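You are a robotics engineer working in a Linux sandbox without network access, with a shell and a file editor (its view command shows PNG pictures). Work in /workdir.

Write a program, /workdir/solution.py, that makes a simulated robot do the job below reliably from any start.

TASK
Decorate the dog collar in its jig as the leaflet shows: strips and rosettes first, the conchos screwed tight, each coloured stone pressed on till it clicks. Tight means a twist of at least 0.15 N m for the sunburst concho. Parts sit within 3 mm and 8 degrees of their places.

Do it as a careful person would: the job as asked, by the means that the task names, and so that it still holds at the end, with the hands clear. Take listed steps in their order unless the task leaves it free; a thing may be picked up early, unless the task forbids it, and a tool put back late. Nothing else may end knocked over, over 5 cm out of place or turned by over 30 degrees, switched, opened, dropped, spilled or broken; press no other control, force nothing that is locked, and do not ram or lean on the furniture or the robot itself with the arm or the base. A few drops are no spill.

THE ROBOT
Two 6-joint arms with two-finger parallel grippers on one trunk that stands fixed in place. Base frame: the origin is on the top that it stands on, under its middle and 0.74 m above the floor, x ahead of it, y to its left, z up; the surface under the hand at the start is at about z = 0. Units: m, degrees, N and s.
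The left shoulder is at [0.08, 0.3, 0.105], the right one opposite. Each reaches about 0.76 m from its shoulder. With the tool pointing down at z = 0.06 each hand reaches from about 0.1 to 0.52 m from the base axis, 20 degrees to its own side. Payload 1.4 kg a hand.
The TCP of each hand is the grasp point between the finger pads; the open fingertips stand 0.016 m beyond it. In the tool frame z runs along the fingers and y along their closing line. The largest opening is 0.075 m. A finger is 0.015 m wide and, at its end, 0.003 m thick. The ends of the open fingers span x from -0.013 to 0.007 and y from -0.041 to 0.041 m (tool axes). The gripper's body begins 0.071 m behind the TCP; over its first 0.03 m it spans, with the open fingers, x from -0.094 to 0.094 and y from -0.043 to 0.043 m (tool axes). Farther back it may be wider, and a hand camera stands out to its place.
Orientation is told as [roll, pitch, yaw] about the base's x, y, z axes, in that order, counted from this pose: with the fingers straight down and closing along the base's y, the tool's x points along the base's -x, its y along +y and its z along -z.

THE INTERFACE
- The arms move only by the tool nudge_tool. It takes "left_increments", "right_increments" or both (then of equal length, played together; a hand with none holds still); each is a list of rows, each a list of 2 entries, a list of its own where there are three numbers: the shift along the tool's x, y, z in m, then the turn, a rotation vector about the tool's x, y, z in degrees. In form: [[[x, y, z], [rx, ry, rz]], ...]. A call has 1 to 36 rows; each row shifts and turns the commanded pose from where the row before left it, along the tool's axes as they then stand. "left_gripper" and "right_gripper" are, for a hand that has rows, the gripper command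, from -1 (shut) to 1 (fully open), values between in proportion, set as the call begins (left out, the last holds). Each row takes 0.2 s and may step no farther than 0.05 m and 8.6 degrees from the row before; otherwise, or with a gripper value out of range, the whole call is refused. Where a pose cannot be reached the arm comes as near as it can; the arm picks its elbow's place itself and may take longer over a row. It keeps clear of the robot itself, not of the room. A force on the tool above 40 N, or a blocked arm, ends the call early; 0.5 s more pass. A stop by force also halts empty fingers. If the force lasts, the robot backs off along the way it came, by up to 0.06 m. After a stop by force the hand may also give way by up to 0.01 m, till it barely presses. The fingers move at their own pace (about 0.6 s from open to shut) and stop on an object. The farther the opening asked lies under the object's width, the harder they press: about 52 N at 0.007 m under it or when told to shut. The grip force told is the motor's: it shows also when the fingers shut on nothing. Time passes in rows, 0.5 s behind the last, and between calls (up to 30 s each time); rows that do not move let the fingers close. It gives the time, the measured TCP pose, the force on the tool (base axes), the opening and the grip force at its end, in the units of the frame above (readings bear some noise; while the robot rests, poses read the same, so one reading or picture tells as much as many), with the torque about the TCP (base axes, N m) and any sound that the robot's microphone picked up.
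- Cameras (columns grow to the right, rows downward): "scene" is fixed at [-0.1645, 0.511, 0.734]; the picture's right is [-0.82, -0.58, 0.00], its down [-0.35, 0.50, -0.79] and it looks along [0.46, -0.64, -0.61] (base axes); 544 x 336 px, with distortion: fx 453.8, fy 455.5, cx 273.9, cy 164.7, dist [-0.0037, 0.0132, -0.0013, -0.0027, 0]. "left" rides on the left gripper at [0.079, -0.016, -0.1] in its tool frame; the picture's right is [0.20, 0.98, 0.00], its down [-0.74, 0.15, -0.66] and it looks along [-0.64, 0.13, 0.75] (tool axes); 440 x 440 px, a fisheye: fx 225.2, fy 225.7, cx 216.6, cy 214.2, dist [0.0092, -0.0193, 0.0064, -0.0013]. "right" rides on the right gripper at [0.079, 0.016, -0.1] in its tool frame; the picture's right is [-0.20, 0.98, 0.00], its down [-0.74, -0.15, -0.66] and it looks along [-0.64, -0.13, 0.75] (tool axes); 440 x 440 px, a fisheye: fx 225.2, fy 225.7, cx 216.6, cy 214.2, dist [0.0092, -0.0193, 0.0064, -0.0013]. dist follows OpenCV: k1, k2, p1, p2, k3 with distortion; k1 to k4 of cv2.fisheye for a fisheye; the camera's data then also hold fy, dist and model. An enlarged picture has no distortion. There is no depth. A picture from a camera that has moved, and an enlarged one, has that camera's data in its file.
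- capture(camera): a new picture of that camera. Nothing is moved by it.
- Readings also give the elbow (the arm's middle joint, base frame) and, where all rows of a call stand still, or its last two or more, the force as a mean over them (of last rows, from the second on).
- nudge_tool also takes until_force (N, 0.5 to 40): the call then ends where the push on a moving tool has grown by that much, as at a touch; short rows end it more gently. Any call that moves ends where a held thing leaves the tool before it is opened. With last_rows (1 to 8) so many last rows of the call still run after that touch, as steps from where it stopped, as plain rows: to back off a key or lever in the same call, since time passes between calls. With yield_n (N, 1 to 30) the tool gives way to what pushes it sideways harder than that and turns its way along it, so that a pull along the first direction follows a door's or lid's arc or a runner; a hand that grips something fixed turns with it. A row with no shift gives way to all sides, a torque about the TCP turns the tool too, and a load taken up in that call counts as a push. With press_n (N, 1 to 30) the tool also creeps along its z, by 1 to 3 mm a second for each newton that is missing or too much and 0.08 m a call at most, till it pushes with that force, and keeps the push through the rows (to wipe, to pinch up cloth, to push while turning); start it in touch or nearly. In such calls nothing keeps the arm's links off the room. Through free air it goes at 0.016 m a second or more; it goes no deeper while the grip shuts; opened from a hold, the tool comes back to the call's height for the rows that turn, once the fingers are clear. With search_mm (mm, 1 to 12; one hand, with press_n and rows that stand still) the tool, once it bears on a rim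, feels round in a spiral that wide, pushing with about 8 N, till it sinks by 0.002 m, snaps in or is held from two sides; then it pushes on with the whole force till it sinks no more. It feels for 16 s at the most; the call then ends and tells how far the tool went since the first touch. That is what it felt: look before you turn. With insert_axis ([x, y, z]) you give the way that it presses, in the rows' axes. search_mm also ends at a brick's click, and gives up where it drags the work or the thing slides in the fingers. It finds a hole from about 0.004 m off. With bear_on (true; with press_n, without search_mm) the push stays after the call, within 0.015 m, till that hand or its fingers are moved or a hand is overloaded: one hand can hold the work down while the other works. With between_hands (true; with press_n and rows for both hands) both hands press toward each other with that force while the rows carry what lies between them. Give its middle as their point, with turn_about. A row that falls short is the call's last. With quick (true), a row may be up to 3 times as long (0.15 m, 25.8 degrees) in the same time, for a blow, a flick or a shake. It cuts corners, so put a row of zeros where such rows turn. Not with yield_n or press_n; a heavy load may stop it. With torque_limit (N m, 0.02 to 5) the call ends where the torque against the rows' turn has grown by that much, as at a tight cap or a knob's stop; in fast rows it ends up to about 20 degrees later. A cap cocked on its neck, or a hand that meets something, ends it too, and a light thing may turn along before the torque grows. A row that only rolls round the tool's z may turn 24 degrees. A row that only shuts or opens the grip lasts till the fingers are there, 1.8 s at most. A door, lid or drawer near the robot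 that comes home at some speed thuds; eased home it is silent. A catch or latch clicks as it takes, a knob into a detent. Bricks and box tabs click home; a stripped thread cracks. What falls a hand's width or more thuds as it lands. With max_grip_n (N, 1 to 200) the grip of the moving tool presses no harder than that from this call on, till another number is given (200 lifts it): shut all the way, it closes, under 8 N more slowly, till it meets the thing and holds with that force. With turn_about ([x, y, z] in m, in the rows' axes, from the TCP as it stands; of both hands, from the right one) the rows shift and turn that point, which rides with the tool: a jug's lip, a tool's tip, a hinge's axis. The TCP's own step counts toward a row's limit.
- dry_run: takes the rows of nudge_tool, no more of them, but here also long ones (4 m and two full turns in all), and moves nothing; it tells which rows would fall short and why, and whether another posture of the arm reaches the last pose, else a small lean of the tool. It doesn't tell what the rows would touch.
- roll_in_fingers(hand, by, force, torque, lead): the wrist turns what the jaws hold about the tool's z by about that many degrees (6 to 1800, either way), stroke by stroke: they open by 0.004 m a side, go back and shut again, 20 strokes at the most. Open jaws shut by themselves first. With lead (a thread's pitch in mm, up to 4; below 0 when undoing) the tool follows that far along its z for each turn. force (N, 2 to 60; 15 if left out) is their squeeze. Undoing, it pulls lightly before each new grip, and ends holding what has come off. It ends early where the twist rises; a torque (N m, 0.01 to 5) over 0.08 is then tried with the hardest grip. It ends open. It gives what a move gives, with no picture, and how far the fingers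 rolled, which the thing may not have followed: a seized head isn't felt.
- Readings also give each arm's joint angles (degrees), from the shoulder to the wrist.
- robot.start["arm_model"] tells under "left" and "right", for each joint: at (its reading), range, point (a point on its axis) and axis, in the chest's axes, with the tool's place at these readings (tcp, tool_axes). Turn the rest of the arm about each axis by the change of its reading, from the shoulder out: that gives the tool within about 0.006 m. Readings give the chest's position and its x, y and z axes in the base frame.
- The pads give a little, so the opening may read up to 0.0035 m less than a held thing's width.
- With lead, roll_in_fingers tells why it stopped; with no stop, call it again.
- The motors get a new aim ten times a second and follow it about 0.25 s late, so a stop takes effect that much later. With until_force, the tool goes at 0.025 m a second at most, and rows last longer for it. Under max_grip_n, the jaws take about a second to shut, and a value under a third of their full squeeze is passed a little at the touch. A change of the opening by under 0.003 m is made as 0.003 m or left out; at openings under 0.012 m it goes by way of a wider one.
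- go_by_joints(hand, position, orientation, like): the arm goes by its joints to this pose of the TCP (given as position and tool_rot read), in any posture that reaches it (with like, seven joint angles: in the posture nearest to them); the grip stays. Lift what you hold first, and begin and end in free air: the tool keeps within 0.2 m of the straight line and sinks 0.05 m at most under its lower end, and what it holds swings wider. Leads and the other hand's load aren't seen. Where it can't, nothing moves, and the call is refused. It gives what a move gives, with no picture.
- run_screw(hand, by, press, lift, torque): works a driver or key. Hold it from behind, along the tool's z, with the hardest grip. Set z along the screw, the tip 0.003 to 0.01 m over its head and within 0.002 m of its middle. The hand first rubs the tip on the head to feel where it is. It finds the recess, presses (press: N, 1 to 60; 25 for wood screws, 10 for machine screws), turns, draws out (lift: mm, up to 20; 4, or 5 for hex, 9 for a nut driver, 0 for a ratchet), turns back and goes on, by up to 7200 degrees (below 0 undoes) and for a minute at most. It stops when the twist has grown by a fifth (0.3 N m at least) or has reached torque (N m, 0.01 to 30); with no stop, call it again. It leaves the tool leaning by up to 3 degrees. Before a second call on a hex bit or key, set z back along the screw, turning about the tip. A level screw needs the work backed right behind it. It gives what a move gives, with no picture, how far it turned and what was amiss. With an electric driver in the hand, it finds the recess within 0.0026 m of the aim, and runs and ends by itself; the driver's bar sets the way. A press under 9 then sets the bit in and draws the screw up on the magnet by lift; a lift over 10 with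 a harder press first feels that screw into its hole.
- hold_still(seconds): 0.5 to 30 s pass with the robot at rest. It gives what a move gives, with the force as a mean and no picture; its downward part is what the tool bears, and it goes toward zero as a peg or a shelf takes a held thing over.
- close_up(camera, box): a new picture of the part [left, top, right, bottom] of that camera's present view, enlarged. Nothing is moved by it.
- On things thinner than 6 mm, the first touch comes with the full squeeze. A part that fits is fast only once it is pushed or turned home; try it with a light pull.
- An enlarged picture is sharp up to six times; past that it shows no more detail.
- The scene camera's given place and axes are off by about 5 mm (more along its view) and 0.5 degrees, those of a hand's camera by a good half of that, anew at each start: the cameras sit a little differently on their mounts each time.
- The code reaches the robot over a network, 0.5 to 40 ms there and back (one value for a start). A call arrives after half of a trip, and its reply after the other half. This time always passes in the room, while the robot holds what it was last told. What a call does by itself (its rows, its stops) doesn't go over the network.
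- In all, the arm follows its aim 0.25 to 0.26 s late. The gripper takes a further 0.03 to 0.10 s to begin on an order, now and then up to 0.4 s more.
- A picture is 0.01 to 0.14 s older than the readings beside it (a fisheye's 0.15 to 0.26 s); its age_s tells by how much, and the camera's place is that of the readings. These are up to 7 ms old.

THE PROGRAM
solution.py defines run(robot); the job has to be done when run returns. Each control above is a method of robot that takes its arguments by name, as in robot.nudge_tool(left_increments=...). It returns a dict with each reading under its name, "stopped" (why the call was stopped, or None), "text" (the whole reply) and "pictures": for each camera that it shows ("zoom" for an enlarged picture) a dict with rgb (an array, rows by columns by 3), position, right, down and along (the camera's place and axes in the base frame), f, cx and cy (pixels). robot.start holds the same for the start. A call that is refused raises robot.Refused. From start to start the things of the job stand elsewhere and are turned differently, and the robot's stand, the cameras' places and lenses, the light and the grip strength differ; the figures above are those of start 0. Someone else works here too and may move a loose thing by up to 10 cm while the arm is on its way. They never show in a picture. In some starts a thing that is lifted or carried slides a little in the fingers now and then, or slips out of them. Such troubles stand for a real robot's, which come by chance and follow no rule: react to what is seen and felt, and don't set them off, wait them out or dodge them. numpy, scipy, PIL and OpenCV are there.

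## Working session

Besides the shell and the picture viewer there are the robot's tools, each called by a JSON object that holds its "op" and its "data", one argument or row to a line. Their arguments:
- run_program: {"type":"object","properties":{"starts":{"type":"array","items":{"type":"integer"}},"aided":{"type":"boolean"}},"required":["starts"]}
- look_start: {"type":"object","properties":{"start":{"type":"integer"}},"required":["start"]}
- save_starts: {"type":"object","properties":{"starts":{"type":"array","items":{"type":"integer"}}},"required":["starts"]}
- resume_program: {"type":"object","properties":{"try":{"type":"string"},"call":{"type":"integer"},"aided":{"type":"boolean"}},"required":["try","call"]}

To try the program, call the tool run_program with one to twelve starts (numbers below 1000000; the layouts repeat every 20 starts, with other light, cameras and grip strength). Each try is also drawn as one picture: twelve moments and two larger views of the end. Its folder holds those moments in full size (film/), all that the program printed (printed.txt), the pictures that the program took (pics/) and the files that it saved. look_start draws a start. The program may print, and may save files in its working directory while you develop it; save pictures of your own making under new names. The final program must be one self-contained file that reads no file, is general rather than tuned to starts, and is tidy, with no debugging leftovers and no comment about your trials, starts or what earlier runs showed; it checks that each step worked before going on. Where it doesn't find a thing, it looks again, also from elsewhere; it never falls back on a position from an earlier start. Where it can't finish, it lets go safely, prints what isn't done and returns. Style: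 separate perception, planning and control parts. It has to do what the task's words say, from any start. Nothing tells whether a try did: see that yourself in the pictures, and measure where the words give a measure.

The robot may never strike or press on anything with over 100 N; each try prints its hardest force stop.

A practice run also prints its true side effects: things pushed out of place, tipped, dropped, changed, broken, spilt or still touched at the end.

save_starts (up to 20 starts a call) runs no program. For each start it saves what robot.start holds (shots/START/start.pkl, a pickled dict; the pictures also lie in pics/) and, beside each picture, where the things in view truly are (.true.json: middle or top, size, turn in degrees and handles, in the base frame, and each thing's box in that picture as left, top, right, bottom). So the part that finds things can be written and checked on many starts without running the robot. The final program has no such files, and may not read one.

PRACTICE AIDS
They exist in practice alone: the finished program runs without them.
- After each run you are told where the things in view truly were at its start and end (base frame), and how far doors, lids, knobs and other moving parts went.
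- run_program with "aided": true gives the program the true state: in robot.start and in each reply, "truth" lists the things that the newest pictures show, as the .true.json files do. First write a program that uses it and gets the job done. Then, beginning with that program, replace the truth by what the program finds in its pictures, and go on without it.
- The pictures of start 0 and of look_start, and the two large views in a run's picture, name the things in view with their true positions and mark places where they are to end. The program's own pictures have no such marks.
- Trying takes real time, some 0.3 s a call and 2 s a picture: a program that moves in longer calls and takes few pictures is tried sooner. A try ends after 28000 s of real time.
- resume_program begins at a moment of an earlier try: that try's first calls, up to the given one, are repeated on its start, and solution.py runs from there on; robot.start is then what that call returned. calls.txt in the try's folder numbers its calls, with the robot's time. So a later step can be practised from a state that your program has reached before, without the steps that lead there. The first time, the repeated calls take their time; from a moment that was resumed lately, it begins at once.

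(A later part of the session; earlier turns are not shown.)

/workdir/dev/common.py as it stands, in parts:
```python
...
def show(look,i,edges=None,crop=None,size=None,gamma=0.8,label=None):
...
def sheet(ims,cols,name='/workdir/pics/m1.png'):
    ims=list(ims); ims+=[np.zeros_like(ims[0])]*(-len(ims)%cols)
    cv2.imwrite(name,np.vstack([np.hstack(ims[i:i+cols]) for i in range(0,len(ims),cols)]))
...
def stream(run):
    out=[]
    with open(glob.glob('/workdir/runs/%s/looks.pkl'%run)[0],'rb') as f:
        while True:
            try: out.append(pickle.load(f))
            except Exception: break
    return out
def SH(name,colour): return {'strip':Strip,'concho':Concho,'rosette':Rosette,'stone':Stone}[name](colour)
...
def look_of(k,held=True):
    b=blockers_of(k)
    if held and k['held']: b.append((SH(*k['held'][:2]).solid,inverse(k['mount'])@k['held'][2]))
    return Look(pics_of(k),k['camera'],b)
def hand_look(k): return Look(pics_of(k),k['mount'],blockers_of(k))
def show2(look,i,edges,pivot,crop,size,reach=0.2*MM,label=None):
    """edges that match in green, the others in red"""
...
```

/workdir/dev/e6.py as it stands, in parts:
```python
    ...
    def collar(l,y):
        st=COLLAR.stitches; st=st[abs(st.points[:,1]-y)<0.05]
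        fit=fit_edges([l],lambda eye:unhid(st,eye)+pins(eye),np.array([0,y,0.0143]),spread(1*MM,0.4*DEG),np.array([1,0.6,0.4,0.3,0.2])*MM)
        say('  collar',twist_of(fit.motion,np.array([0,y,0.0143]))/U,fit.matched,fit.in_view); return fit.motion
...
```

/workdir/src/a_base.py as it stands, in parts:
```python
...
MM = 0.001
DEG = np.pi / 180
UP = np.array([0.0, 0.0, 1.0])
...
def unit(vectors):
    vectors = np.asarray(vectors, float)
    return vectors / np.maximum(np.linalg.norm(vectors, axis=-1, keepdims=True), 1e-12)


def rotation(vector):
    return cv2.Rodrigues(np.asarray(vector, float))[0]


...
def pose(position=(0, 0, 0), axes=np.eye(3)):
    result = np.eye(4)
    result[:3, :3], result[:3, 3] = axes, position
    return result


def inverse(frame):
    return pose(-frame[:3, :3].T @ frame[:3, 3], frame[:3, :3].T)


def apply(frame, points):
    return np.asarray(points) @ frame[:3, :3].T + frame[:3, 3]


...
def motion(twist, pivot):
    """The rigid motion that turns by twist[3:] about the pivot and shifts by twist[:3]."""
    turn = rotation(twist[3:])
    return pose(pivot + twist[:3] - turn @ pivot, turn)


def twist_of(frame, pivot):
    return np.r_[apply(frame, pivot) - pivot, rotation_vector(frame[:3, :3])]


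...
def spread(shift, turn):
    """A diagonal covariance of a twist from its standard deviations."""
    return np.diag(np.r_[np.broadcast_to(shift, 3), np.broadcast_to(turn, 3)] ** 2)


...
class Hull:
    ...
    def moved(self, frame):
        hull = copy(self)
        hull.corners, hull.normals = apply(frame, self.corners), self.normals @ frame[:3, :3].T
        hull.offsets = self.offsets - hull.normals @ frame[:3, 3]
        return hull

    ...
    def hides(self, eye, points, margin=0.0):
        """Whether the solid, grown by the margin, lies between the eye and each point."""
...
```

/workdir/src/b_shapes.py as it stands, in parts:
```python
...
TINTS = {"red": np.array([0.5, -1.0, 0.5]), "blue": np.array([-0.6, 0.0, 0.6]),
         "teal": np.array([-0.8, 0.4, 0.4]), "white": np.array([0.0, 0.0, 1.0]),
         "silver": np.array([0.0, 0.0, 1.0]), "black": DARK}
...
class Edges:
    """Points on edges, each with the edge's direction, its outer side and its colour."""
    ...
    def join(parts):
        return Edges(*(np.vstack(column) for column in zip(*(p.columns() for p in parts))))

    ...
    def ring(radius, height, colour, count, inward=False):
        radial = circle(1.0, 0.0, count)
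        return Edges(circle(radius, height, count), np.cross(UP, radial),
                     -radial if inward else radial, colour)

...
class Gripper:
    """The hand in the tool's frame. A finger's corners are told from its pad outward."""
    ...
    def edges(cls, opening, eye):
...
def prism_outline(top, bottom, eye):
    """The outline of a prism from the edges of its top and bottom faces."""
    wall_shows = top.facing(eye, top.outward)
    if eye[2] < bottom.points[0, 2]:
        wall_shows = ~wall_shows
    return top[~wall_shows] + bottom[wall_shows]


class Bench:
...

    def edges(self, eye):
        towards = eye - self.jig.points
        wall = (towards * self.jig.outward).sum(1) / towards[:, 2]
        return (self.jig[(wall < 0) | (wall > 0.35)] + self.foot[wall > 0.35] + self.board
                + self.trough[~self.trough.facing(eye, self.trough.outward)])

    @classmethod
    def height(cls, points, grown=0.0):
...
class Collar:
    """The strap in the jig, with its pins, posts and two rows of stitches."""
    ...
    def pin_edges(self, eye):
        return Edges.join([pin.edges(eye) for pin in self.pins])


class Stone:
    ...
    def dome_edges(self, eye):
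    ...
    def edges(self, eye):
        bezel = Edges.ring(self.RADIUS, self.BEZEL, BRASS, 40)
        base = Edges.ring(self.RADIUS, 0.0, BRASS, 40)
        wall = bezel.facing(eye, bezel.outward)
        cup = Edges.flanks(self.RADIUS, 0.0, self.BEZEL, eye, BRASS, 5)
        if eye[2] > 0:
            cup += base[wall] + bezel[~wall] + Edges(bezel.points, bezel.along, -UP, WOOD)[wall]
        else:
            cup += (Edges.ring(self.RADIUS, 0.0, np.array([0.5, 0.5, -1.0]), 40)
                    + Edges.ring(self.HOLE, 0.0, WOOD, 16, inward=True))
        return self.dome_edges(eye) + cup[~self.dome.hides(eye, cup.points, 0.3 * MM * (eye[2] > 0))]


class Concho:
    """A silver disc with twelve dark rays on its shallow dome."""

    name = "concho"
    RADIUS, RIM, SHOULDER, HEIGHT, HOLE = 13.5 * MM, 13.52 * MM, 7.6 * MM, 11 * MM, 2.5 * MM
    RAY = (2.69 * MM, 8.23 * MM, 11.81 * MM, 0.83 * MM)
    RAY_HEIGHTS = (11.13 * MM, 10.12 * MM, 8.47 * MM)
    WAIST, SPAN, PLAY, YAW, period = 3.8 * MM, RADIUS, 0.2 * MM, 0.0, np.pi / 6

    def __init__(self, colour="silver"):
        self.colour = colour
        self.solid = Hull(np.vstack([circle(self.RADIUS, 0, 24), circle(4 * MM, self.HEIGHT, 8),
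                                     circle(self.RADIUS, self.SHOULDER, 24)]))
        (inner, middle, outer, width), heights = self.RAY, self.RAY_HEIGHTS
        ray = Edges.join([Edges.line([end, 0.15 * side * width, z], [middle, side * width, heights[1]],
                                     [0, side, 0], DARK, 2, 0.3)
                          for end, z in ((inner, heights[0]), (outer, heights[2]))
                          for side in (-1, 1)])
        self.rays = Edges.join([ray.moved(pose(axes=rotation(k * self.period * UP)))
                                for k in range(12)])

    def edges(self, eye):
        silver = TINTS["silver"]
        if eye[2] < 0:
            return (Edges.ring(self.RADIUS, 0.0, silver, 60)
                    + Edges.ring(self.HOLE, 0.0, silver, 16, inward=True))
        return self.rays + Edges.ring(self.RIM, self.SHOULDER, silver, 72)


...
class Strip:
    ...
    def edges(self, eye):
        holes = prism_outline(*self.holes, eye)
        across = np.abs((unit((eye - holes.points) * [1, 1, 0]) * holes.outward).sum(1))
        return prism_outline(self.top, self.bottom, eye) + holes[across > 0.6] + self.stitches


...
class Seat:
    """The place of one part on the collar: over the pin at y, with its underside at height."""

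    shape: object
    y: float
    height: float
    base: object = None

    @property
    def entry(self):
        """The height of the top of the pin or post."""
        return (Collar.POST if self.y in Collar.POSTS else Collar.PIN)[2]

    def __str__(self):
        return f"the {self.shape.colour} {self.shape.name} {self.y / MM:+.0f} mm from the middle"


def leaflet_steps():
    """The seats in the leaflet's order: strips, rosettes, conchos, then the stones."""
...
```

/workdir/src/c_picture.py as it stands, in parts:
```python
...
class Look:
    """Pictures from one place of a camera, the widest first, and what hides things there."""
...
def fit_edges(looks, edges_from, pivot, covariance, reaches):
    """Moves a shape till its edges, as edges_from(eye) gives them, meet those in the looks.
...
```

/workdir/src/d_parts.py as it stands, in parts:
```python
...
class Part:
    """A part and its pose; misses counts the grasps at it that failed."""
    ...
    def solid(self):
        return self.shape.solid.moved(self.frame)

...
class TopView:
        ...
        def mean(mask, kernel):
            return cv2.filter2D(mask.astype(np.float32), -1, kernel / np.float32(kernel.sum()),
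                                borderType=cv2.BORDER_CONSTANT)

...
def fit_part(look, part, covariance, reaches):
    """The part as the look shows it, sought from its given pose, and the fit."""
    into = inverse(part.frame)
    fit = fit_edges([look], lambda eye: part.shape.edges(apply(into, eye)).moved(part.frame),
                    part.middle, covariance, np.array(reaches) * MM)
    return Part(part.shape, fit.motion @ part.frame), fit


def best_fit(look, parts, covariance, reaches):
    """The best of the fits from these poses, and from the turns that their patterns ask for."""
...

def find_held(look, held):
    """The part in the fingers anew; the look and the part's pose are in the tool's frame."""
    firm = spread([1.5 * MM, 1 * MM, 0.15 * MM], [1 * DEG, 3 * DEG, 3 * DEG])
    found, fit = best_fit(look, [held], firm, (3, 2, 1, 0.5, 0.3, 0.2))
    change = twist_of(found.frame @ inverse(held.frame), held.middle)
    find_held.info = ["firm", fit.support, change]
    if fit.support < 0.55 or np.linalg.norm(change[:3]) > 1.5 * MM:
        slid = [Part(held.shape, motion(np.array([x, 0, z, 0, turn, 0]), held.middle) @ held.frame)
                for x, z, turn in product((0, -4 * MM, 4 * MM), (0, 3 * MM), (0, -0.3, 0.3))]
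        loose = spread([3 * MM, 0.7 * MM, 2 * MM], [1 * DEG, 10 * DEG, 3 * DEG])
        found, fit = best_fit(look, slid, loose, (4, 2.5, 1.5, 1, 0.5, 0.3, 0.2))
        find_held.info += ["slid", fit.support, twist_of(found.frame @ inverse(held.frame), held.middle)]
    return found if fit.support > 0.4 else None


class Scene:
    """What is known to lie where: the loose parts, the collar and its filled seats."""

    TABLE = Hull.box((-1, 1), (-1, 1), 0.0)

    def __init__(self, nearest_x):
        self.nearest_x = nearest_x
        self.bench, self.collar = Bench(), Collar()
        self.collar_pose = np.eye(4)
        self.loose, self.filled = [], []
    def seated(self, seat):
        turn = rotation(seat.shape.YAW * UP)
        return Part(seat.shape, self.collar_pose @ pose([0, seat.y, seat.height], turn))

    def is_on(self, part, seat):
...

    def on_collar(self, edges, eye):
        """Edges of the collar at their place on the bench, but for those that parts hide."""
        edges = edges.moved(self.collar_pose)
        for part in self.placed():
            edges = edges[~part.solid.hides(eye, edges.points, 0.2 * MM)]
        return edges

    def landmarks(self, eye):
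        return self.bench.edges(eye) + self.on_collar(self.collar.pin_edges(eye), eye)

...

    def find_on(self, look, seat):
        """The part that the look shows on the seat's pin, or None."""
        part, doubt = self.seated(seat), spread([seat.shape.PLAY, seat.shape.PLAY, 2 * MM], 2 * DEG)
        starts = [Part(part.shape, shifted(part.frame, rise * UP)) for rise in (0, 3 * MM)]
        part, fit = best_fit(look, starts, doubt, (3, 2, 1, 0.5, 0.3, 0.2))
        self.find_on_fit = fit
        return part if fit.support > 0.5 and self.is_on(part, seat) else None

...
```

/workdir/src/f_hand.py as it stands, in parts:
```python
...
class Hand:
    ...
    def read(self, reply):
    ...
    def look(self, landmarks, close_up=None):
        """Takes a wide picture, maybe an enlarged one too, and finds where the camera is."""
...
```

View /workdir/pics/m1.png

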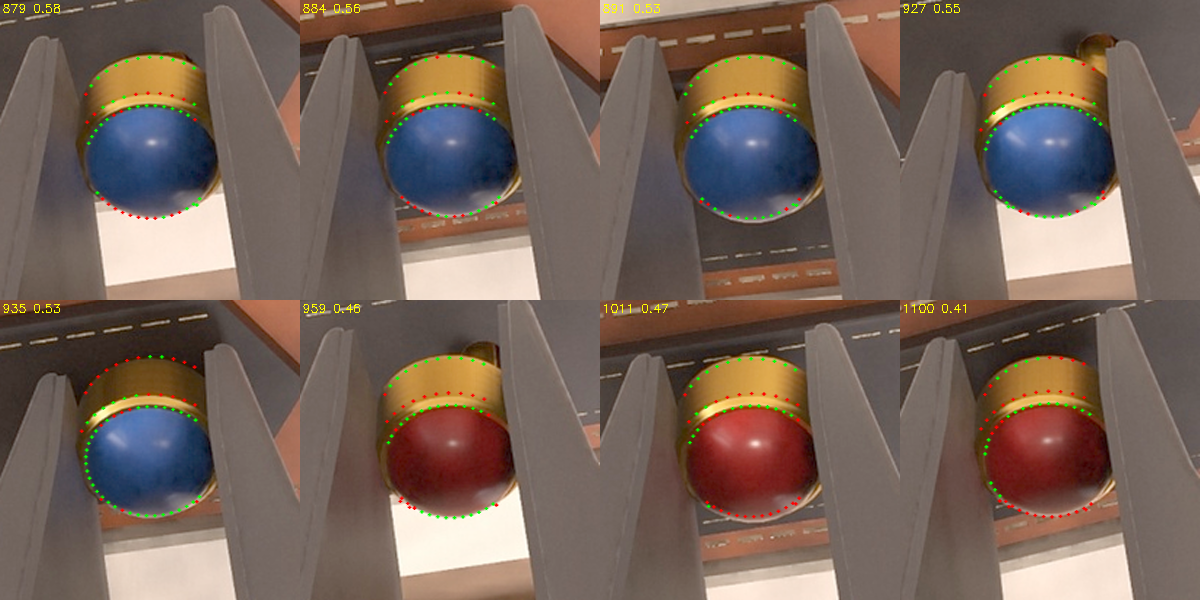

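```bash
cd /workdir && cat > dev/h2.py <<'EOF'
from common import *
K=[k for k in stream('019_start60') if k['held'] and k['held'][0]=='stone' and len(k['pics'])>1]
G=[]; last=-99
for k in K:
    if k['n']-last>12: G.append([])
    G[-1].append(k); last=k['n']
def run(reaches,tilt,drop):
    S=[];X=[];T=[];Z=[]
    for g in G:
        F=g[0]['held'][2]; xs=[];ts=[]
        for k in g:
            l=hand_look(k); held=Part(SH(*k['held'][:2]),F)
            if drop:
                old=held.shape.dome_edges
                def de(eye,old=old):
                    e=old(eye); return e[(unit(e.points*[1,1,0])@unit(eye*[1,1,0]))>-drop]
                held.shape.dome_edges=de
            f,fit=fit_part(l,held,spread([1.5*MM,1*MM,0.15*MM],[1*DEG,tilt*DEG,3*DEG]),reaches)
            d=twist_of(f.frame@inverse(F),F[:3,3])/U; S.append(fit.support); xs.append(d[0]); ts.append(d[4])
        X.append((np.mean(xs),np.std(xs))); T.append((np.mean(ts),np.std(ts)))
    X=np.array(X);T=np.array(T)
    print(reaches,tilt,drop,'support',np.percentile(S,[0,10,50,90]),'x mean/sd/within',X[:,0].mean().round(2),X[:,0].std().round(2),X[:,1].mean().round(2),'tilt',T[:,0].mean().round(1),T[:,0].std().round(1),T[:,1].mean().round(1))
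print(len(G))
for r in ((3,2,1,.5,.3,.2),(3,2,1,.6,.4)):
    for tilt in (3,1):
        for drop in (0,0.5): run(r,tilt,drop)
EOF
cd dev && python3 h2.py
```

```text
15
(3, 2, 1, 0.5, 0.3, 0.2) 3 0 support [0.21 0.27 0.38 0.52] x mean/sd/within 0.5 0.8 0.23 tilt -3.6 0.9 1.1
(3, 2, 1, 0.5, 0.3, 0.2) 3 0.5 support [0.27 0.36 0.46 0.59] x mean/sd/within 0.51 0.74 0.31 tilt -3.2 1.3 1.2
(3, 2, 1, 0.5, 0.3, 0.2) 1 0 support [0.12 0.22 0.33 0.5 ] x mean/sd/within 0.97 0.71 0.16 tilt -0.4 0.3 0.4
(3, 2, 1, 0.5, 0.3, 0.2) 1 0.5 support [0.17 0.22 0.41 0.56] x mean/sd/within 1.04 0.78 0.19 tilt -0.5 0.2 0.4
(3, 2, 1, 0.6, 0.4) 3 0 support [0.16 0.32 0.41 0.59] x mean/sd/within 0.51 0.77 0.2 tilt -3.4 0.9 0.9
(3, 2, 1, 0.6, 0.4) 3 0.5 support [0.28 0.37 0.48 0.63] x mean/sd/within 0.47 0.73 0.34 tilt -3.4 1.1 1.4
(3, 2, 1, 0.6, 0.4) 1 0 support [0.18 0.28 0.36 0.52] x mean/sd/within 0.95 0.74 0.14 tilt -0.6 0.2 0.3
(3, 2, 1, 0.6, 0.4) 1 0.5 support [0.16 0.26 0.43 0.61] x mean/sd/within 1.04 0.78 0.16 tilt -0.5 0.2 0.3
```

```bash
cd /workdir && cat > dev/h3.py <<'EOF'
from common import *
K=[k for k in stream('019_start60') if k['held'] and k['held'][0]=='stone' and len(k['pics'])>1]
G=[]; last=-99
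for k in K:
    if k['n']-last>12: G.append([])
    G[-1].append(k); last=k['n']
ims=[]
for g in G[:8]:
    F=g[0]['held'][2]; out=[]
    for k in g[:4]:
        l=hand_look(k); held=Part(SH(*k['held'][:2]),F)
        f,fit=fit_part(l,held,spread([3*MM,1*MM,3*MM],[3*DEG,5*DEG,3*DEG]),(3,2,1,.6,.4,.3,.3))
        d=twist_of(f.frame@inverse(F),F[:3,3])/U; out.append('%.2f x%.1f z%.1f t%.0f,%.0f'%(fit.support,d[0],d[2],d[3],d[4]))
    print(g[0]['n'],F[:3,3]/MM,' | '.join(out))
    if len(ims)<2:
        e=f.shape.edges(apply(inverse(f.frame),l.eye)).moved(f.frame)
        ims.append(show2(l,-1,e,f.middle,(f.middle,0.012),560,0.3*MM)) if g is G[1] or g is G[3] else 0
sheet(ims,2)
EOF
cd dev && python3 h3.py
```

```text
879 [-6.69 -0.   18.02] 0.66 x-2.3 z1.2 t-1,-4 | 0.59 x0.5 z-1.6 t-2,1 | 0.61 x-3.2 z2.4 t-0,-4 | 0.66 x-3.2 z2.6 t-0,-4
927 [-3.2  -0.   17.23] 0.70 x-1.0 z1.5 t-1,-4 | 0.68 x-1.9 z3.0 t-0,-4 | 0.55 x-0.1 z0.7 t-2,-3
959 [-8.78  0.   18.02] 0.61 x-1.3 z1.1 t1,-5 | 0.39 x-0.3 z-0.4 t-1,-6 | 0.49 x0.1 z-0.2 t1,-3
991 [-5.08 -0.   16.83] 0.56 x-0.2 z0.3 t3,-5 | 0.36 x-2.0 z3.2 t-2,-4 | 0.44 x-1.9 z3.0 t1,-5 | 0.39 x-0.5 z0.8 t2,-5
1039 [-5.42  0.   16.53] 0.58 x0.8 z-1.8 t0,-5 | 0.52 x-1.9 z2.1 t2,-5 | 0.47 x-1.5 z1.4 t-1,-6 | 0.41 x-1.7 z1.8 t1,-5
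1087 [-6.77 -0.   16.59] 0.53 x-1.3 z1.2 t1,-6 | 0.42 x-3.0 z3.7 t-0,-5 | 0.44 x-2.9 z3.5 t-0,-5 | 0.42 x-3.0 z3.8 t-1,-5
1135 [-7.55  0.   16.17] 0.52 x0.8 z-0.0 t2,-6 | 0.32 x-1.5 z3.6 t-0,-5 | 0.36 x0.7 z1.9 t0,-0 | 0.49 x-0.8 z2.6 t0,-6
1182 [-7.73  0.   16.2 ] 0.47 x1.6 z-0.1 t-1,-3 | 0.43 x-1.5 z3.4 t0,-6 | 0.43 x-1.0 z2.7 t2,-6 | 0.45 x0.4 z0.9 t0,-5
```

View /workdir/pics/m1.png

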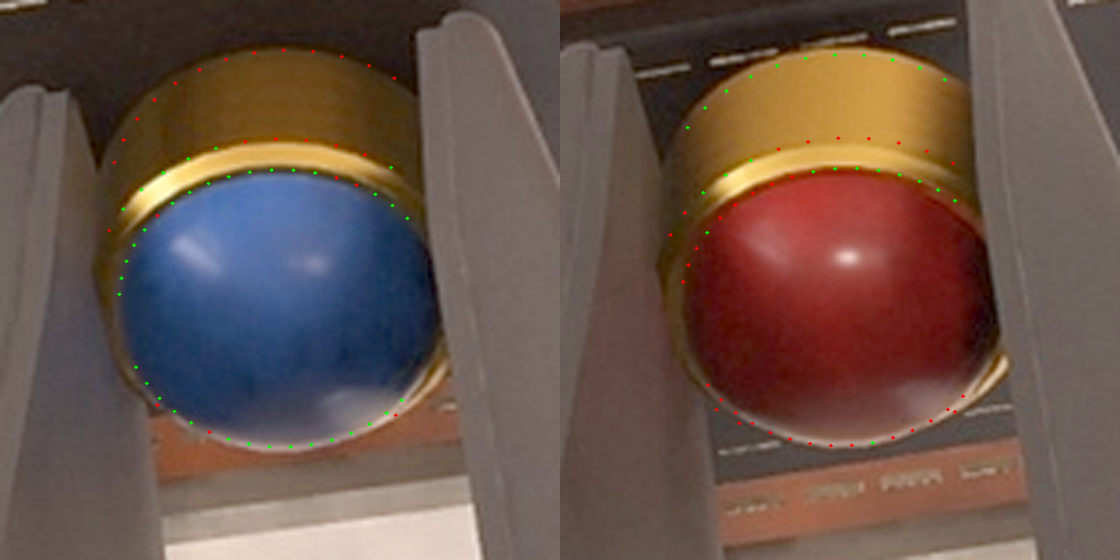

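```bash
cd /workdir && cat > dev/h4.py <<'EOF'
from common import *
A=stream('019_start60')
O=np.array([.19,-.10,0])
def truth_near(k,name,p):
    c=[np.array(t['centre'])-O for t in k['truth'] if name in t['name'] and 'centre' in t]
    if not c: return None
    c=min(c,key=lambda x:np.linalg.norm(x-p)); return c if np.linalg.norm(c-p)<0.008 else None
print(A[60]['truth'][0])
# bench offset from parts at rest
for name,tn in(('stone','stone'),('concho','concho'),('rosette','rosette')):
  K=[k for k in A if k['held'] and k['held'][0]==name and len(k['pics'])>1]
  G=[]; last=-99
  for k in K:
    if k['n']-last>12: G.append([])
    G[-1].append(k); last=k['n']
  for tilt,zs in ((0,0),(0.5,.05),(3,.15),(3,3)):
    E=[]
    for g in G:
        F=g[0]['held'][2]
        for k in g:
            l=hand_look(k); f=Part(SH(*k['held'][:2]),F)
            if tilt: f,fit=fit_part(l,f,spread([1.5*MM,1*MM,zs*MM],[min(tilt,1)*DEG,tilt*DEG,3*DEG]),(3,2,1,.6,.4))
            T=k['camera']@inverse(k['mount']); p=Part(f.shape,T@f.frame).middle; t=truth_near(k,tn,p)
            if t is not None: E.append(np.r_[(p-t)/MM,(p-t)@T[:3,:3]/MM])
    E=np.array(E); print(name,tilt,zs,len(E),'mean',E.mean(0),'sd',E.std(0)[3:])
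EOF
cd dev && python3 h4.py
```

```text
{'name': 'leather overlay strip', 'centre': [0.189, -0.228, 0.015], 'size': [0.098, 0.026, 0.003], 'yaw': -90.0, 'tilt': 0, 'foot_top_z': [0.014, 0.017]}
stone 0 0 95 mean [ 0.5   4.47  0.2  -0.24  4.49 -0.08] sd [0.66 1.84 0.8 ]
stone 0.5 0.05 93 mean [-0.51  4.69  0.28  0.76  4.65 -0.09] sd [1.01 2.   0.81]
stone 3 0.15 92 mean [-0.31  4.66  0.25  0.56  4.63 -0.07] sd [1.02 1.99 0.81]
stone 3 3 94 mean [ 0.53  4.35 -1.08 -0.39  4.36  1.18] sd [1.08 1.96 1.09]
concho 0 0 12 mean [ 0.09  1.72  0.03 -0.58 -1.6  -0.04] sd [0.55 1.28 0.45]
concho 0.5 0.05 12 mean [ 0.28  1.64  0.04 -0.27 -1.58 -0.05] sd [0.61 1.28 0.45]
concho 3 0.15 12 mean [ 0.28  1.64  0.09 -0.24 -1.58 -0.1 ] sd [0.6  1.29 0.44]
concho 3 3 12 mean [ 0.44  1.37  0.99  0.45 -1.51 -0.99] sd [0.49 1.24 0.35]
rosette 0 0 17 mean [ 0.45  1.75  0.43  0.19  1.84 -0.39] sd [0.59 0.62 1.09]
rosette 0.5 0.05 17 mean [ 0.69  1.73  0.41 -0.05  1.88 -0.39] sd [0.48 0.6  1.08]
rosette 3 0.15 17 mean [ 0.7   1.72  0.39 -0.06  1.88 -0.37] sd [0.47 0.6  1.07]
rosette 3 3 17 mean [ 0.75  1.67  0.25 -0.15  1.86 -0.24] sd [0.39 0.62 0.96]
```

```bash
cd /workdir && cat > dev/h5.py <<'EOF'
from common import *
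A=stream('019_start60')
O=np.array([.19,-.10,0])
def truth_near(k,name,p):
    c=[np.array(t['centre'])-O for t in k['truth'] if name in t['name'] and 'centre' in t]
    if not c: return None
    c=min(c,key=lambda x:np.linalg.norm(x-p)); return c if np.linalg.norm(c-p)<0.015 else None
s=''; ims=[]
for k in A:
    if not k['held'] or len(k['pics'])<2 or k['n']>1200: continue
    name=k['held'][0]; T=k['camera']@inverse(k['mount']); p=Part(SH(*k['held'][:2]),T@k['held'][2]).middle; t=truth_near(k,name,p)
    if t is not None: s+='%d%s y%.0f:%.1f c%.1f | '%(k['n'],name[0:2],p[1]/MM,(p-t)[1]/MM,k['collar'][1,3]/MM)
    if k['n'] in(959,1011):
        sc=Scene(0); sc.collar_pose=k['collar']; sc.filled=leaflet_steps()[:k['filled']]; l=look_of(k)
        e=sc.landmarks(l.eye)+sc.collar.stitches.moved(sc.collar_pose)
        ims+= [show(l,0,e,size=600),show(l,1,e,size=600)]
print(s); sheet(ims[:2],2)
EOF
cd dev && python3 h5.py
```

```text
69st y128:-0.2 c0.0 | 72st y128:-0.6 c-0.1 | 76st y128:0.8 c-0.9 | 97st y-124:1.5 c-0.8 | 102st y-128:2.3 c0.0 | 106st y-128:1.4 c0.3 | 128ro y53:2.4 c0.5 | 131ro y55:1.9 c0.5 | 134ro y55:2.2 c0.9 | 155ro y3:2.0 c1.0 | 160ro y2:1.2 c0.7 | 164ro y2:1.7 c0.8 | 184ro y140:1.5 c0.9 | 211ro y-49:2.7 c0.9 | 216ro y-51:2.8 c1.1 | 220ro y-51:2.5 c1.1 | 224ro y-50:1.7 c0.9 | 228ro y-50:1.6 c0.8 | 232ro y-51:1.3 c0.4 | 237ro y3:1.3 c0.4 | 266ro y-52:0.8 c0.4 | 271ro y-55:0.7 c-0.5 | 275ro y-54:1.5 c-0.6 | 297co y52:1.6 c-0.7 | 302co y56:1.8 c-0.2 | 306co y55:1.9 c-0.2 | 480co y-2:-0.3 c-1.6 | 485co y-2:0.1 c-1.4 | 488co y-0:-0.4 c-1.3 | 663co y-53:3.2 c1.6 | 668co y-59:1.3 c1.9 | 692co y-51:3.3 c1.9 | 697co y-51:2.7 c2.0 | 700co y-51:2.8 c1.7 | 704co y-52:2.1 c1.6 | 879st y162:1.0 c-0.6 | 884st y162:0.5 c1.1 | 887st y161:1.0 c1.2 | 891st y160:0.1 c1.1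 | 895st y163:0.5 c1.0 | 899st y161:0.1 c1.0 | 904st y161:0.4 c0.9 | 927st y159:2.8 c0.9 | 932st y162:2.4 c1.8 | 935st y163:2.1 c1.8 | 959st y129:3.0 c1.4 | 964st y129:1.7 c1.6 | 969st y121:2.4 c1.6 | 991st y128:2.4 c1.6 | 996st y129:2.5 c1.5 | 999st y129:1.7 c1.4 | 1003st y129:1.6 c1.5 | 1007st y128:1.2 c1.4 | 1011st y128:1.8 c1.4 | 1016st y125:3.0 c1.2 | 1039st y129:3.5 c1.2 | 1044st y129:3.4 c2.0 | 1047st y129:3.0 c1.6 | 1051st y129:2.2 c1.5 | 1055st y129:1.9 c1.3 | 1059st y129:1.6 c1.2 | 1064st y126:3.8 c1.1 | 1087st y129:4.2 c1.1 | 1092st y127:3.6 c-1.1 | 1096st y128:3.5 c-1.5 | 1100st y128:3.4 c-1.7 | 1104st y129:3.8 c-1.8 | 1108st y129:4.1 c-1.7 | 1113st y125:4.6 c-1.1 | 1135st y126:4.0 c-1.1 | 1140st y125:4.7 c-1.2 | 1143st y125:3.9 c-1.5 | 1147st y125:3.0 c-1.7 | 1151st y125:3.1 c-1.8 | 1155st y125:2.6 c-1.7 | 1160st y123:4.1 c-1.8 | 1182st y126:5.2 c-1.8 | 1187st y126:5.3 c-0.8 | 1191st y126:5.0 c-1.1 | 1195st y125:4.4 c-1.3 | 1199st y126:4.7 c-1.5 | 
```

View /workdir/pics/m1.png

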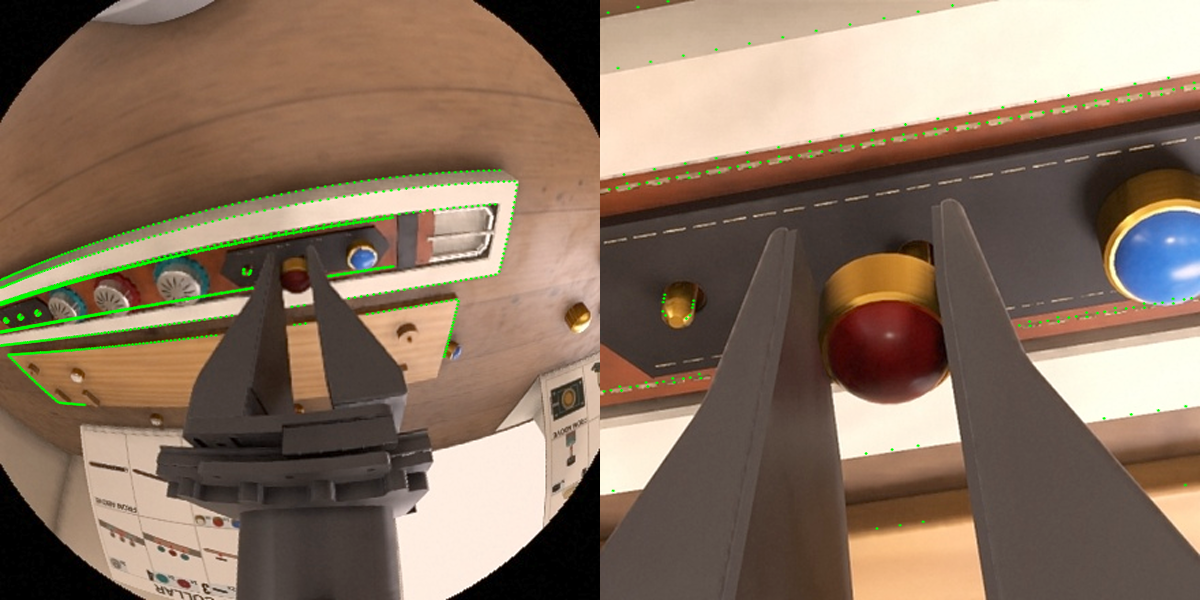

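```bash
cd /workdir && python3 - <<'EOF'
import re
def sub(path,old,new,count=1):
    s=open(path).read(); assert old in s,(path,old[:60]); open(path,'w').write(s.replace(old,new,count))
B='src/b_shapes.py'; D='src/d_parts.py'
sub(B,'''        return self.dome_edges(eye) + cup[~self.dome.hides(eye, cup.points, 0.3 * MM * (eye[2] > 0))]
''','''        hidden = self.dome.hides(eye, cup.points, 0.3 * MM * (eye[2] > 0))
        return self.dome_edges(eye) + cup[~hidden]

    outline = edges
''')
sub(B,'''    def edges(self, eye):
        silver = TINTS["silver"]
        if eye[2] < 0:
            return (Edges.ring(self.RADIUS, 0.0, silver, 60)
                    + Edges.ring(self.HOLE, 0.0, silver, 16, inward=True))
        return self.rays + Edges.ring(self.RIM, self.SHOULDER, silver, 72)
''','''    def outline(self, eye):
        return Edges.ring(self.RADIUS, self.SHOULDER * (eye[2] > 0), TINTS["silver"], 72)

    def edges(self, eye):
        hole = Edges.ring(self.HOLE, 0.0, TINTS["silver"], 16, inward=True)
        return self.outline(eye) + (self.rays if eye[2] > 0 else hole)
''')
sub(B,'RADIUS, RIM, SHOULDER, HEIGHT, HOLE = 13.5 * MM, 13.52 * MM, 7.6 * MM, 11 * MM, 2.5 * MM','RADIUS, SHOULDER, HEIGHT, HOLE = 13.5 * MM, 7.6 * MM, 11 * MM, 2.5 * MM')
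sub(B,'''    def edges(self, eye):
        holes = prism_outline(*self.holes, eye)''','''    def outline(self, eye):
        return prism_outline(self.top, self.bottom, eye)

    def edges(self, eye):
        holes = prism_outline(*self.holes, eye)''')
sub(B,'return prism_outline(self.top, self.bottom, eye) + holes[across > 0.6] + self.stitches','return self.outline(eye) + holes[across > 0.6] + self.stitches')
sub(B,'''    @property
    def entry(self):''','''    @property
    def frame(self):
        """The seated part's pose on the collar."""
        return pose([0, self.y, self.height], rotation(self.shape.YAW * UP))

    @property
    def entry(self):''')
s=open(D).read()
a=s.index('def find_held('); b=s.index('class Scene:')
s=s[:a]+'''def find_held(look, held):
    """The part in the fingers anew; the look and the part's pose are in the tool's frame.

    One picture tells little of its depth, so that is kept unless the part has slid.
    """
    sight = unit(held.middle - look.eye)
    firm = spread(1.5 * MM, [0.5 * DEG, (2 if held.shape.period else 0.5) * DEG, 3 * DEG])
    firm[:3, :3] -= 0.999 * (1.5 * MM) ** 2 * np.outer(sight, sight)
    found, fit = best_fit(look, [held], firm, (3, 2, 1, 0.8, 0.8))
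    find_held.info = ["firm", fit.support, twist_of(found.frame @ inverse(held.frame), held.middle)]
    if fit.support > 0.45 and np.linalg.norm(found.middle - held.middle) < 2 * MM:
        return found
    slides = product((0, -4 * MM, 4 * MM), (0, 3 * MM), (0, -0.3, 0.3))
    starts = [Part(held.shape, motion(np.array([x, 0, z, 0, turn, 0]), held.middle) @ held.frame)
              for x, z, turn in slides]
    loose = spread([1.5 * MM, 0.7 * MM, 2 * MM], [1 * DEG, 10 * DEG, 3 * DEG])
    slid, other = best_fit(look, starts, loose, (4, 2.5, 1.5, 1, 0.8, 0.8))
    find_held.info += ["slid", other.support, twist_of(slid.frame @ inverse(held.frame), held.middle)]
    if other.support > max(0.45, fit.support + 0.1):
        return slid
    return found if fit.support > 0.3 else None


'''+s[b:]
s=s.replace('''        turn = rotation(seat.shape.YAW * UP)
        return Part(seat.shape, self.collar_pose @ pose([0, seat.y, seat.height], turn))
''','''        return Part(seat.shape, self.collar_pose @ seat.frame)
''')
a=s.index('    def on_collar('); b=s.index('    def find_on(')
s=s[:a]+'''    def on_collar(self, edges, eye, covers):
        """Edges of the collar at their place on the bench, but for those that seats' parts hide."""
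        edges = edges.moved(self.collar_pose)
        for seat in covers:
            edges = edges[~self.seated(seat).solid.hides(eye, edges.points, 0.2 * MM)]
        return edges

    def landmarks(self, eye):
        return self.bench.edges(eye) + self.on_collar(self.collar.pin_edges(eye), eye, self.filled)

    def find_collar(self, look, y):
        """Notes how the collar, which is loose in the jig, lies about y.

        Its stitches repeat, so the pins and the parts on them tell first which is which.
        """
        eye, known = look.eye, self.collar_pose
        near = [seat for seat in self.filled if abs(seat.y - y) < 0.11]
        stitches = self.collar.stitches[np.abs(self.collar.stitches.points[:, 1] - y) < 0.05]
        stitches = self.on_collar(stitches, eye, near)
        pins = self.on_collar(self.collar.pin_edges(eye), eye, self.filled)
        outlines = [self.on_collar(seat.shape.outline(apply(inverse(seat.frame), eye))
                                   .moved(seat.frame), eye, near[index + 1:])
                    for index, seat in enumerate(near) if seat.shape.name != "rosette"]
        marks = Edges.join([pins, stitches[np.abs(stitches.along[:, 1]) > 0.5], *outlines])

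        def fit_from(start, edges, shift, reaches):
            fit = fit_edges([look], lambda _: edges.moved(start), np.array([0, y, Collar.TOP]),
                            spread(shift, 0.4 * DEG), np.array(reaches) * MM)
            return fit.support, fit.motion @ start

        _, rough = max((fit_from(start, marks, [1 * MM, 2 * MM, 1 * MM], (3, 2, 1.2, 0.8, 0.6))
                        for start in (np.eye(4), inverse(known))), key=lambda tried: tried[0])
        support, fine = fit_from(rough, stitches + pins, 0.7 * MM, (1, 0.6, 0.4, 0.3, 0.2))
        self.find_info = twist_of(fine @ inverse(rough), np.array([0, y, Collar.TOP]))
        if support > 0.3:
            self.collar_pose = fine @ known
        return support

'''+s[b:]
open(D,'w').write(s)
EOF
cat > dev/h6.py <<'EOF'
from common import *
run=sys.argv[1]; O=np.array([float(sys.argv[2]),float(sys.argv[3]),0])
A=stream(run)
def truth_near(k,name,p):
    c=[np.array(t['centre'])-O for t in k['truth'] if name in t['name'] and 'centre' in t]
    if not c: return None
    c=min(c,key=lambda x:np.linalg.norm(x-p)); return c if np.linalg.norm(c-p)<0.015 else None
seats=leaflet_steps(); R={}; last=-99; t0=time.time()
for k in A:
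    if not k['held'] or len(k['pics'])<2: continue
    name=k['held'][0]; T=k['camera']@inverse(k['mount'])
    if k['n']-last>12: F=k['held'][2]
    last=k['n']
    f=find_held(hand_look(k),Part(SH(*k['held'][:2]),F)); info=find_held.info
    if f is None: print(k['n'],'none',info); continue
    F=f.frame; p=Part(f.shape,T@f.frame).middle; t=truth_near(k,name,p)
    if t is None or abs(p[0])>0.02: continue
    sc=Scene(0); sc.collar_pose=k['collar']; sc.filled=seats[:k['filled']]; seat=seats[k['filled']]
    sup=sc.find_collar(look_of(k),seat.y); rel=apply(inverse(sc.collar_pose),p)
    R.setdefault(name,[]).append(np.r_[k['n'],(rel-t)/MM,sup,sc.find_info[1]/MM,info[1],len(info)>3,((p-t)@T[:3,:3])[[0,2]]/MM])
for n,r in R.items():
    r=np.array(r); print(n,len(r),'\n mean',r[:,1:].mean(0),'\n sd  ',r[:,1:].std(0),'\n min ',r[:,1:].min(0),'\n max ',r[:,1:].max(0))
print(np.array(R['stone'])[::3,2].round(1),time.time()-t0)
EOF
cd dev && python3 h6.py 019_start60 .19 -.10
```

```text
strip 6 
 mean [ 0.75  1.2  -0.44  0.91  0.03  0.89  0.   -0.94 -0.18] 
 sd   [0.3  0.78 0.32 0.06 0.46 0.05 0.   1.   0.32] 
 min  [ 0.14  0.13 -0.74  0.8  -0.82  0.81  0.   -2.47 -0.73] 
 max  [1.03 2.17 0.1  0.97 0.52 0.95 0.   0.62 0.2 ]
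rosette 15 
 mean [ 0.73  1.23  0.88  0.63  0.37  0.95  0.   -0.04 -0.38] 
 sd   [0.43 0.49 0.67 0.03 0.34 0.08 0.   0.47 1.14] 
 min  [ 0.14  0.32 -0.61  0.56 -0.46  0.74  0.   -1.03 -2.01] 
 max  [1.7  2.34 1.48 0.67 1.   1.   0.   0.8  1.55]
concho 11 
 mean [ 1.14  1.3   0.05  0.61  0.13  0.82  0.   -0.37  0.06] 
 sd   [0.53 0.44 0.69 0.03 0.23 0.05 0.   0.5  0.44] 
 min  [-0.17  0.72 -1.01  0.56 -0.3   0.73  0.   -1.81 -0.99] 
 max  [1.79 2.08 1.68 0.65 0.61 0.9  0.   0.04 0.61]
stone 83 
 mean [-0.91  1.79  0.51  0.57 -0.38  0.62  0.08  0.03  0.84] 
 sd   [1.16 1.08 1.02 0.06 0.18 0.12 0.28 0.86 0.96] 
 min  [-3.47 -0.73 -1.98  0.45 -0.83  0.33  0.   -1.92 -1.68] 
 max  [ 1.79  3.72  2.6   0.71 -0.03  0.92  1.    2.1   2.98]
[-0.7 -0.7  0.8  1.4  0.9  0.2  1.4  0.7  0.9  1.3  1.2  1.3  1.8  2.1  2.5  2.5  2.3  2.4  2.6  2.5  2.9  2.4  3.   2.3  3.5  3.1  3.   2.4] 10.854537725448608
```

```bash
cd /workdir && cat > dev/h7.py <<'EOF'
from common import *
A=stream('019_start60'); seats=leaflet_steps(); ims=[]
for k in A:
    if k['n'] in (887,999,1100,1195,1300,1400,1500) or (k['held'] and k['n']>1290 and k['n']%50<3):
        if len(k['pics'])<2 or not k['held']: continue
        print(k['n'],[(t['name'][:5],np.round((np.array(t['centre'])-[.19,-.1,0])*1000).astype(int).tolist()) for t in k['truth'] if abs(t['centre'][0]-.19)<.012 and t['centre'][1]>-0.06 and 'rosette' not in t['name']])
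        sc=Scene(0); sc.collar_pose=k['collar']; sc.filled=seats[:k['filled']]; l=look_of(k); sc.find_collar(l,seats[k['filled']].y)
        T=k['camera']@inverse(k['mount']); print('   p',Part(SH(*k['held'][:2]),T@k['held'][2]).middle/MM,'collar',apply(sc.collar_pose,[0,.128,.0143])/MM)
        e=sc.landmarks(l.eye)+sc.collar.stitches.moved(sc.collar_pose)
        for s in sc.filled: 
            if s.shape.name!='rosette': e=e+s.shape.outline(apply(inverse(sc.seated(s).frame),l.eye)).moved(sc.seated(s).frame)
        if k['n'] in (1195,): ims+=[show(l,0,e,(np.array([0,.12,.015]),.13),size=600),show(l,1,e,size=600)]
sheet(ims,2)
EOF
cd dev && python3 h7.py
```

```text
887 [('leath', [0, 130, 15]), ('sunbu', [0, 55, 22]), ('stone', [-9, 160, 24])]
   p [ -7.72 161.01  22.31] collar [  0.35 129.04  14.64]
999 [('leath', [-1, 129, 15]), ('sunbu', [-1, 55, 22]), ('stone', [-1, 161, 23]), ('stone', [-5, 127, 28])]
   p [ -3.43 128.66  25.15] collar [ -0.25 129.47  14.36]
1100 [('leath', [-1, 130, 15]), ('sunbu', [-1, 55, 22]), ('stone', [-1, 161, 23]), ('stone', [-4, 125, 28])]
   p [ -4.12 128.41  28.17] collar [  0.06 130.16  13.7 ]
1195 [('leath', [1, 130, 15]), ('sunbu', [0, 55, 22]), ('stone', [1, 161, 23]), ('stone', [-5, 121, 23])]
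   p [ -5.6  125.44  23.78] collar [  1.38 130.44  13.53]
1350 [('leath', [1, 130, 15]), ('sunbu', [1, 55, 22]), ('stone', [1, 161, 23])]
   p [ 73.3  122.44  33.24] collar [  0.73 131.59  11.77]
```

View /workdir/pics/m1.png

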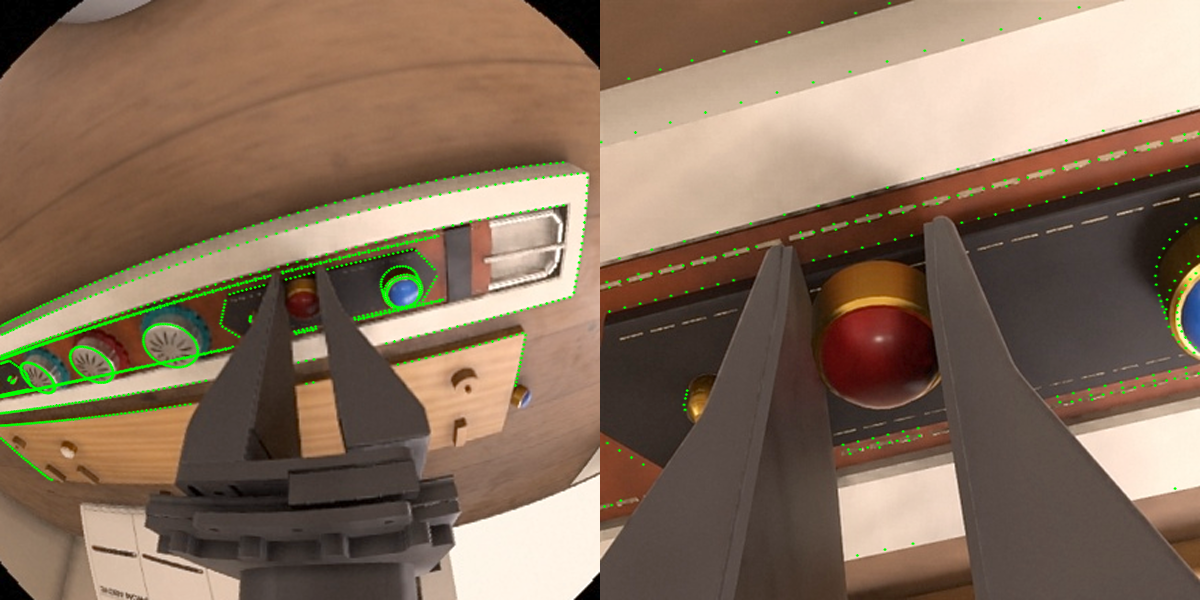

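```bash
cd /workdir && cat > dev/h8.py <<'EOF'
from common import *
A=stream('019_start60'); seats=leaflet_steps(); ims=[]
for k in A:
    if k['n'] in (1182,1195) and len(k['pics'])>1:
        sc=Scene(0); sc.collar_pose=k['collar']; sc.filled=seats[:k['filled']]; l=look_of(k); print(sc.find_collar(l,seats[k['filled']].y), sc.find_info/U, twist_of(sc.collar_pose,np.array([0,.128,.014]))/U)
        T=k['camera']@inverse(k['mount']); f=find_held(hand_look(k),Part(SH(*k['held'][:2]),k['held'][2])); print(f.frame[:3,3]/MM, k['held'][2][:3,3]/MM, k['mount'][:3,3]/MM, T[:3,3]/MM)
        print([(t['name'][:5],np.round((np.array(t['centre'])-[.19,-.1,0])*1000).astype(int).tolist()) for t in k['truth'] if abs(t['centre'][0]-.19)<.012 and t['centre'][1]>-0.06 and 'stone' in t['name']],apply(T,f.middle)/MM)
        e=sc.landmarks(l.eye)+f.shape.edges(apply(inverse(T@f.frame),l.eye)).moved(T@f.frame)+Gripper.edges(k['opening'],k['mount'][:3,3]).moved(T)
        for s in sc.filled: 
            if s.shape.name!='rosette': e=e+s.shape.outline(apply(inverse(sc.seated(s).frame),l.eye)).moved(sc.seated(s).frame)
        ims+=[show(Look(l.pictures,l.camera),1,e,size=600)]
sheet(ims,2)
EOF
cd dev && python3 h8.py
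```

```text
0.6105263157894737 [ 0.21 -0.3  -0.83 -0.81  0.23  0.05] [ 1.86  3.17 -2.35 -0.71 -0.17 -0.52]
[-6.55  0.26 17.2 ] [-7.73  0.   16.2 ] [ 80.42  17.62 -99.64] [-14.16 126.58  50.46]
[('stone', [1, 161, 23]), ('stone', [-8, 121, 40])] [ -7.77 126.51  39.28]
0.6162162162162163 [-0.3  -0.38  0.42 -0.15 -0.02  0.07] [ 1.38  2.44 -0.77 -0.54 -0.94 -0.53]
[-6.36  0.52 16.07] [-6.23  0.39 16.15] [ 80.42  17.62 -99.64] [-10.78 125.39  34.21]
[('stone', [1, 161, 23]), ('stone', [-5, 121, 23])] [ -5.47 125.56  23.85]
```

View /workdir/pics/m1.png

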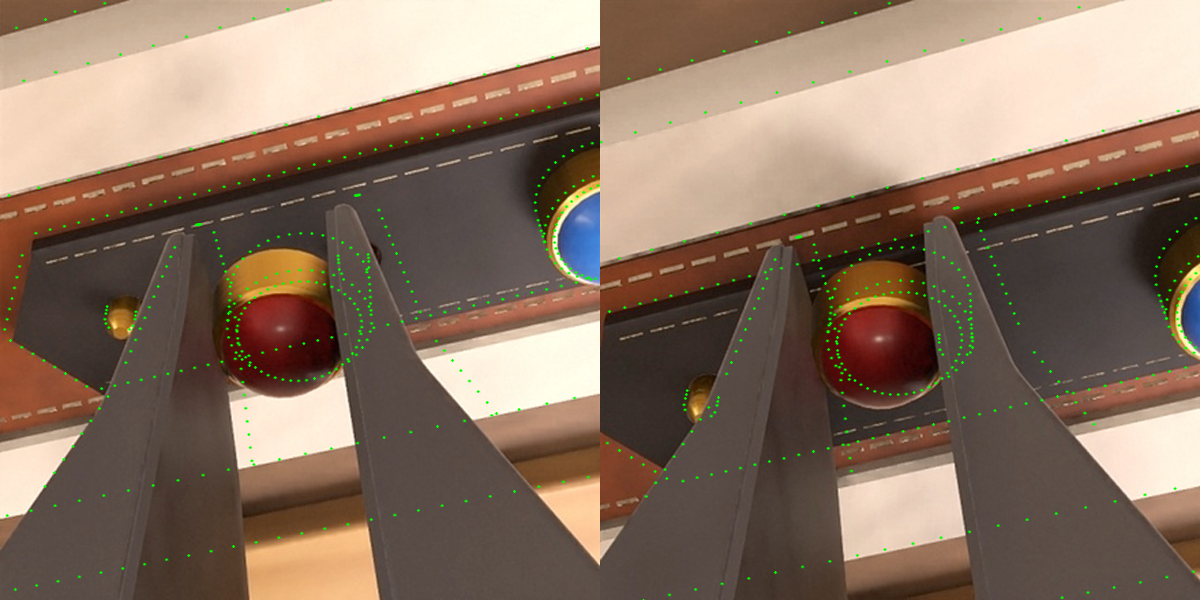

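```bash
cd /workdir && cat > dev/h9.py <<'EOF'
from common import *
for run in ('019_start60','019_start61'):
    A=stream(run)
    for h in ('right','left'):
        K=[k for k in A if k['h']==h]
        print(run,h,[(k['n'],'%.4f'%abs(k['camera'][:3,:3].T@k['camera'][:3,:3]-np.eye(3)).max()) for k in K[::max(1,len(K)//6)]], '%.5f'%abs(K[-1]['mount'][:3,:3].T@K[-1]['mount'][:3,:3]-np.eye(3)).max())
EOF
cd dev && python3 h9.py
```

```text
019_start60 right [(3, '0.0001'), (160, '0.0035'), (447, '0.0069'), (947, '0.0124'), (1147, '0.0192'), (1350, '0.0310'), (1542, '0.0393')] 0.00010
019_start60 left [(39, '0.0001'), (45, '0.0004'), (468, '0.0011'), (485, '0.0018'), (533, '0.0023'), (605, '0.0029')] 0.00012
019_start61 right [(3, '0.0002'), (8, '0.0002'), (11, '0.0002'), (14, '0.0002'), (23, '0.0008'), (87, '0.0010'), (103, '0.0011')] 0.00016
019_start61 left [(30, '0.0002'), (77, '0.0027'), (179, '0.0052'), (253, '0.0100'), (310, '0.0128'), (367, '0.0093'), (424, '0.0150')] 0.00018
```

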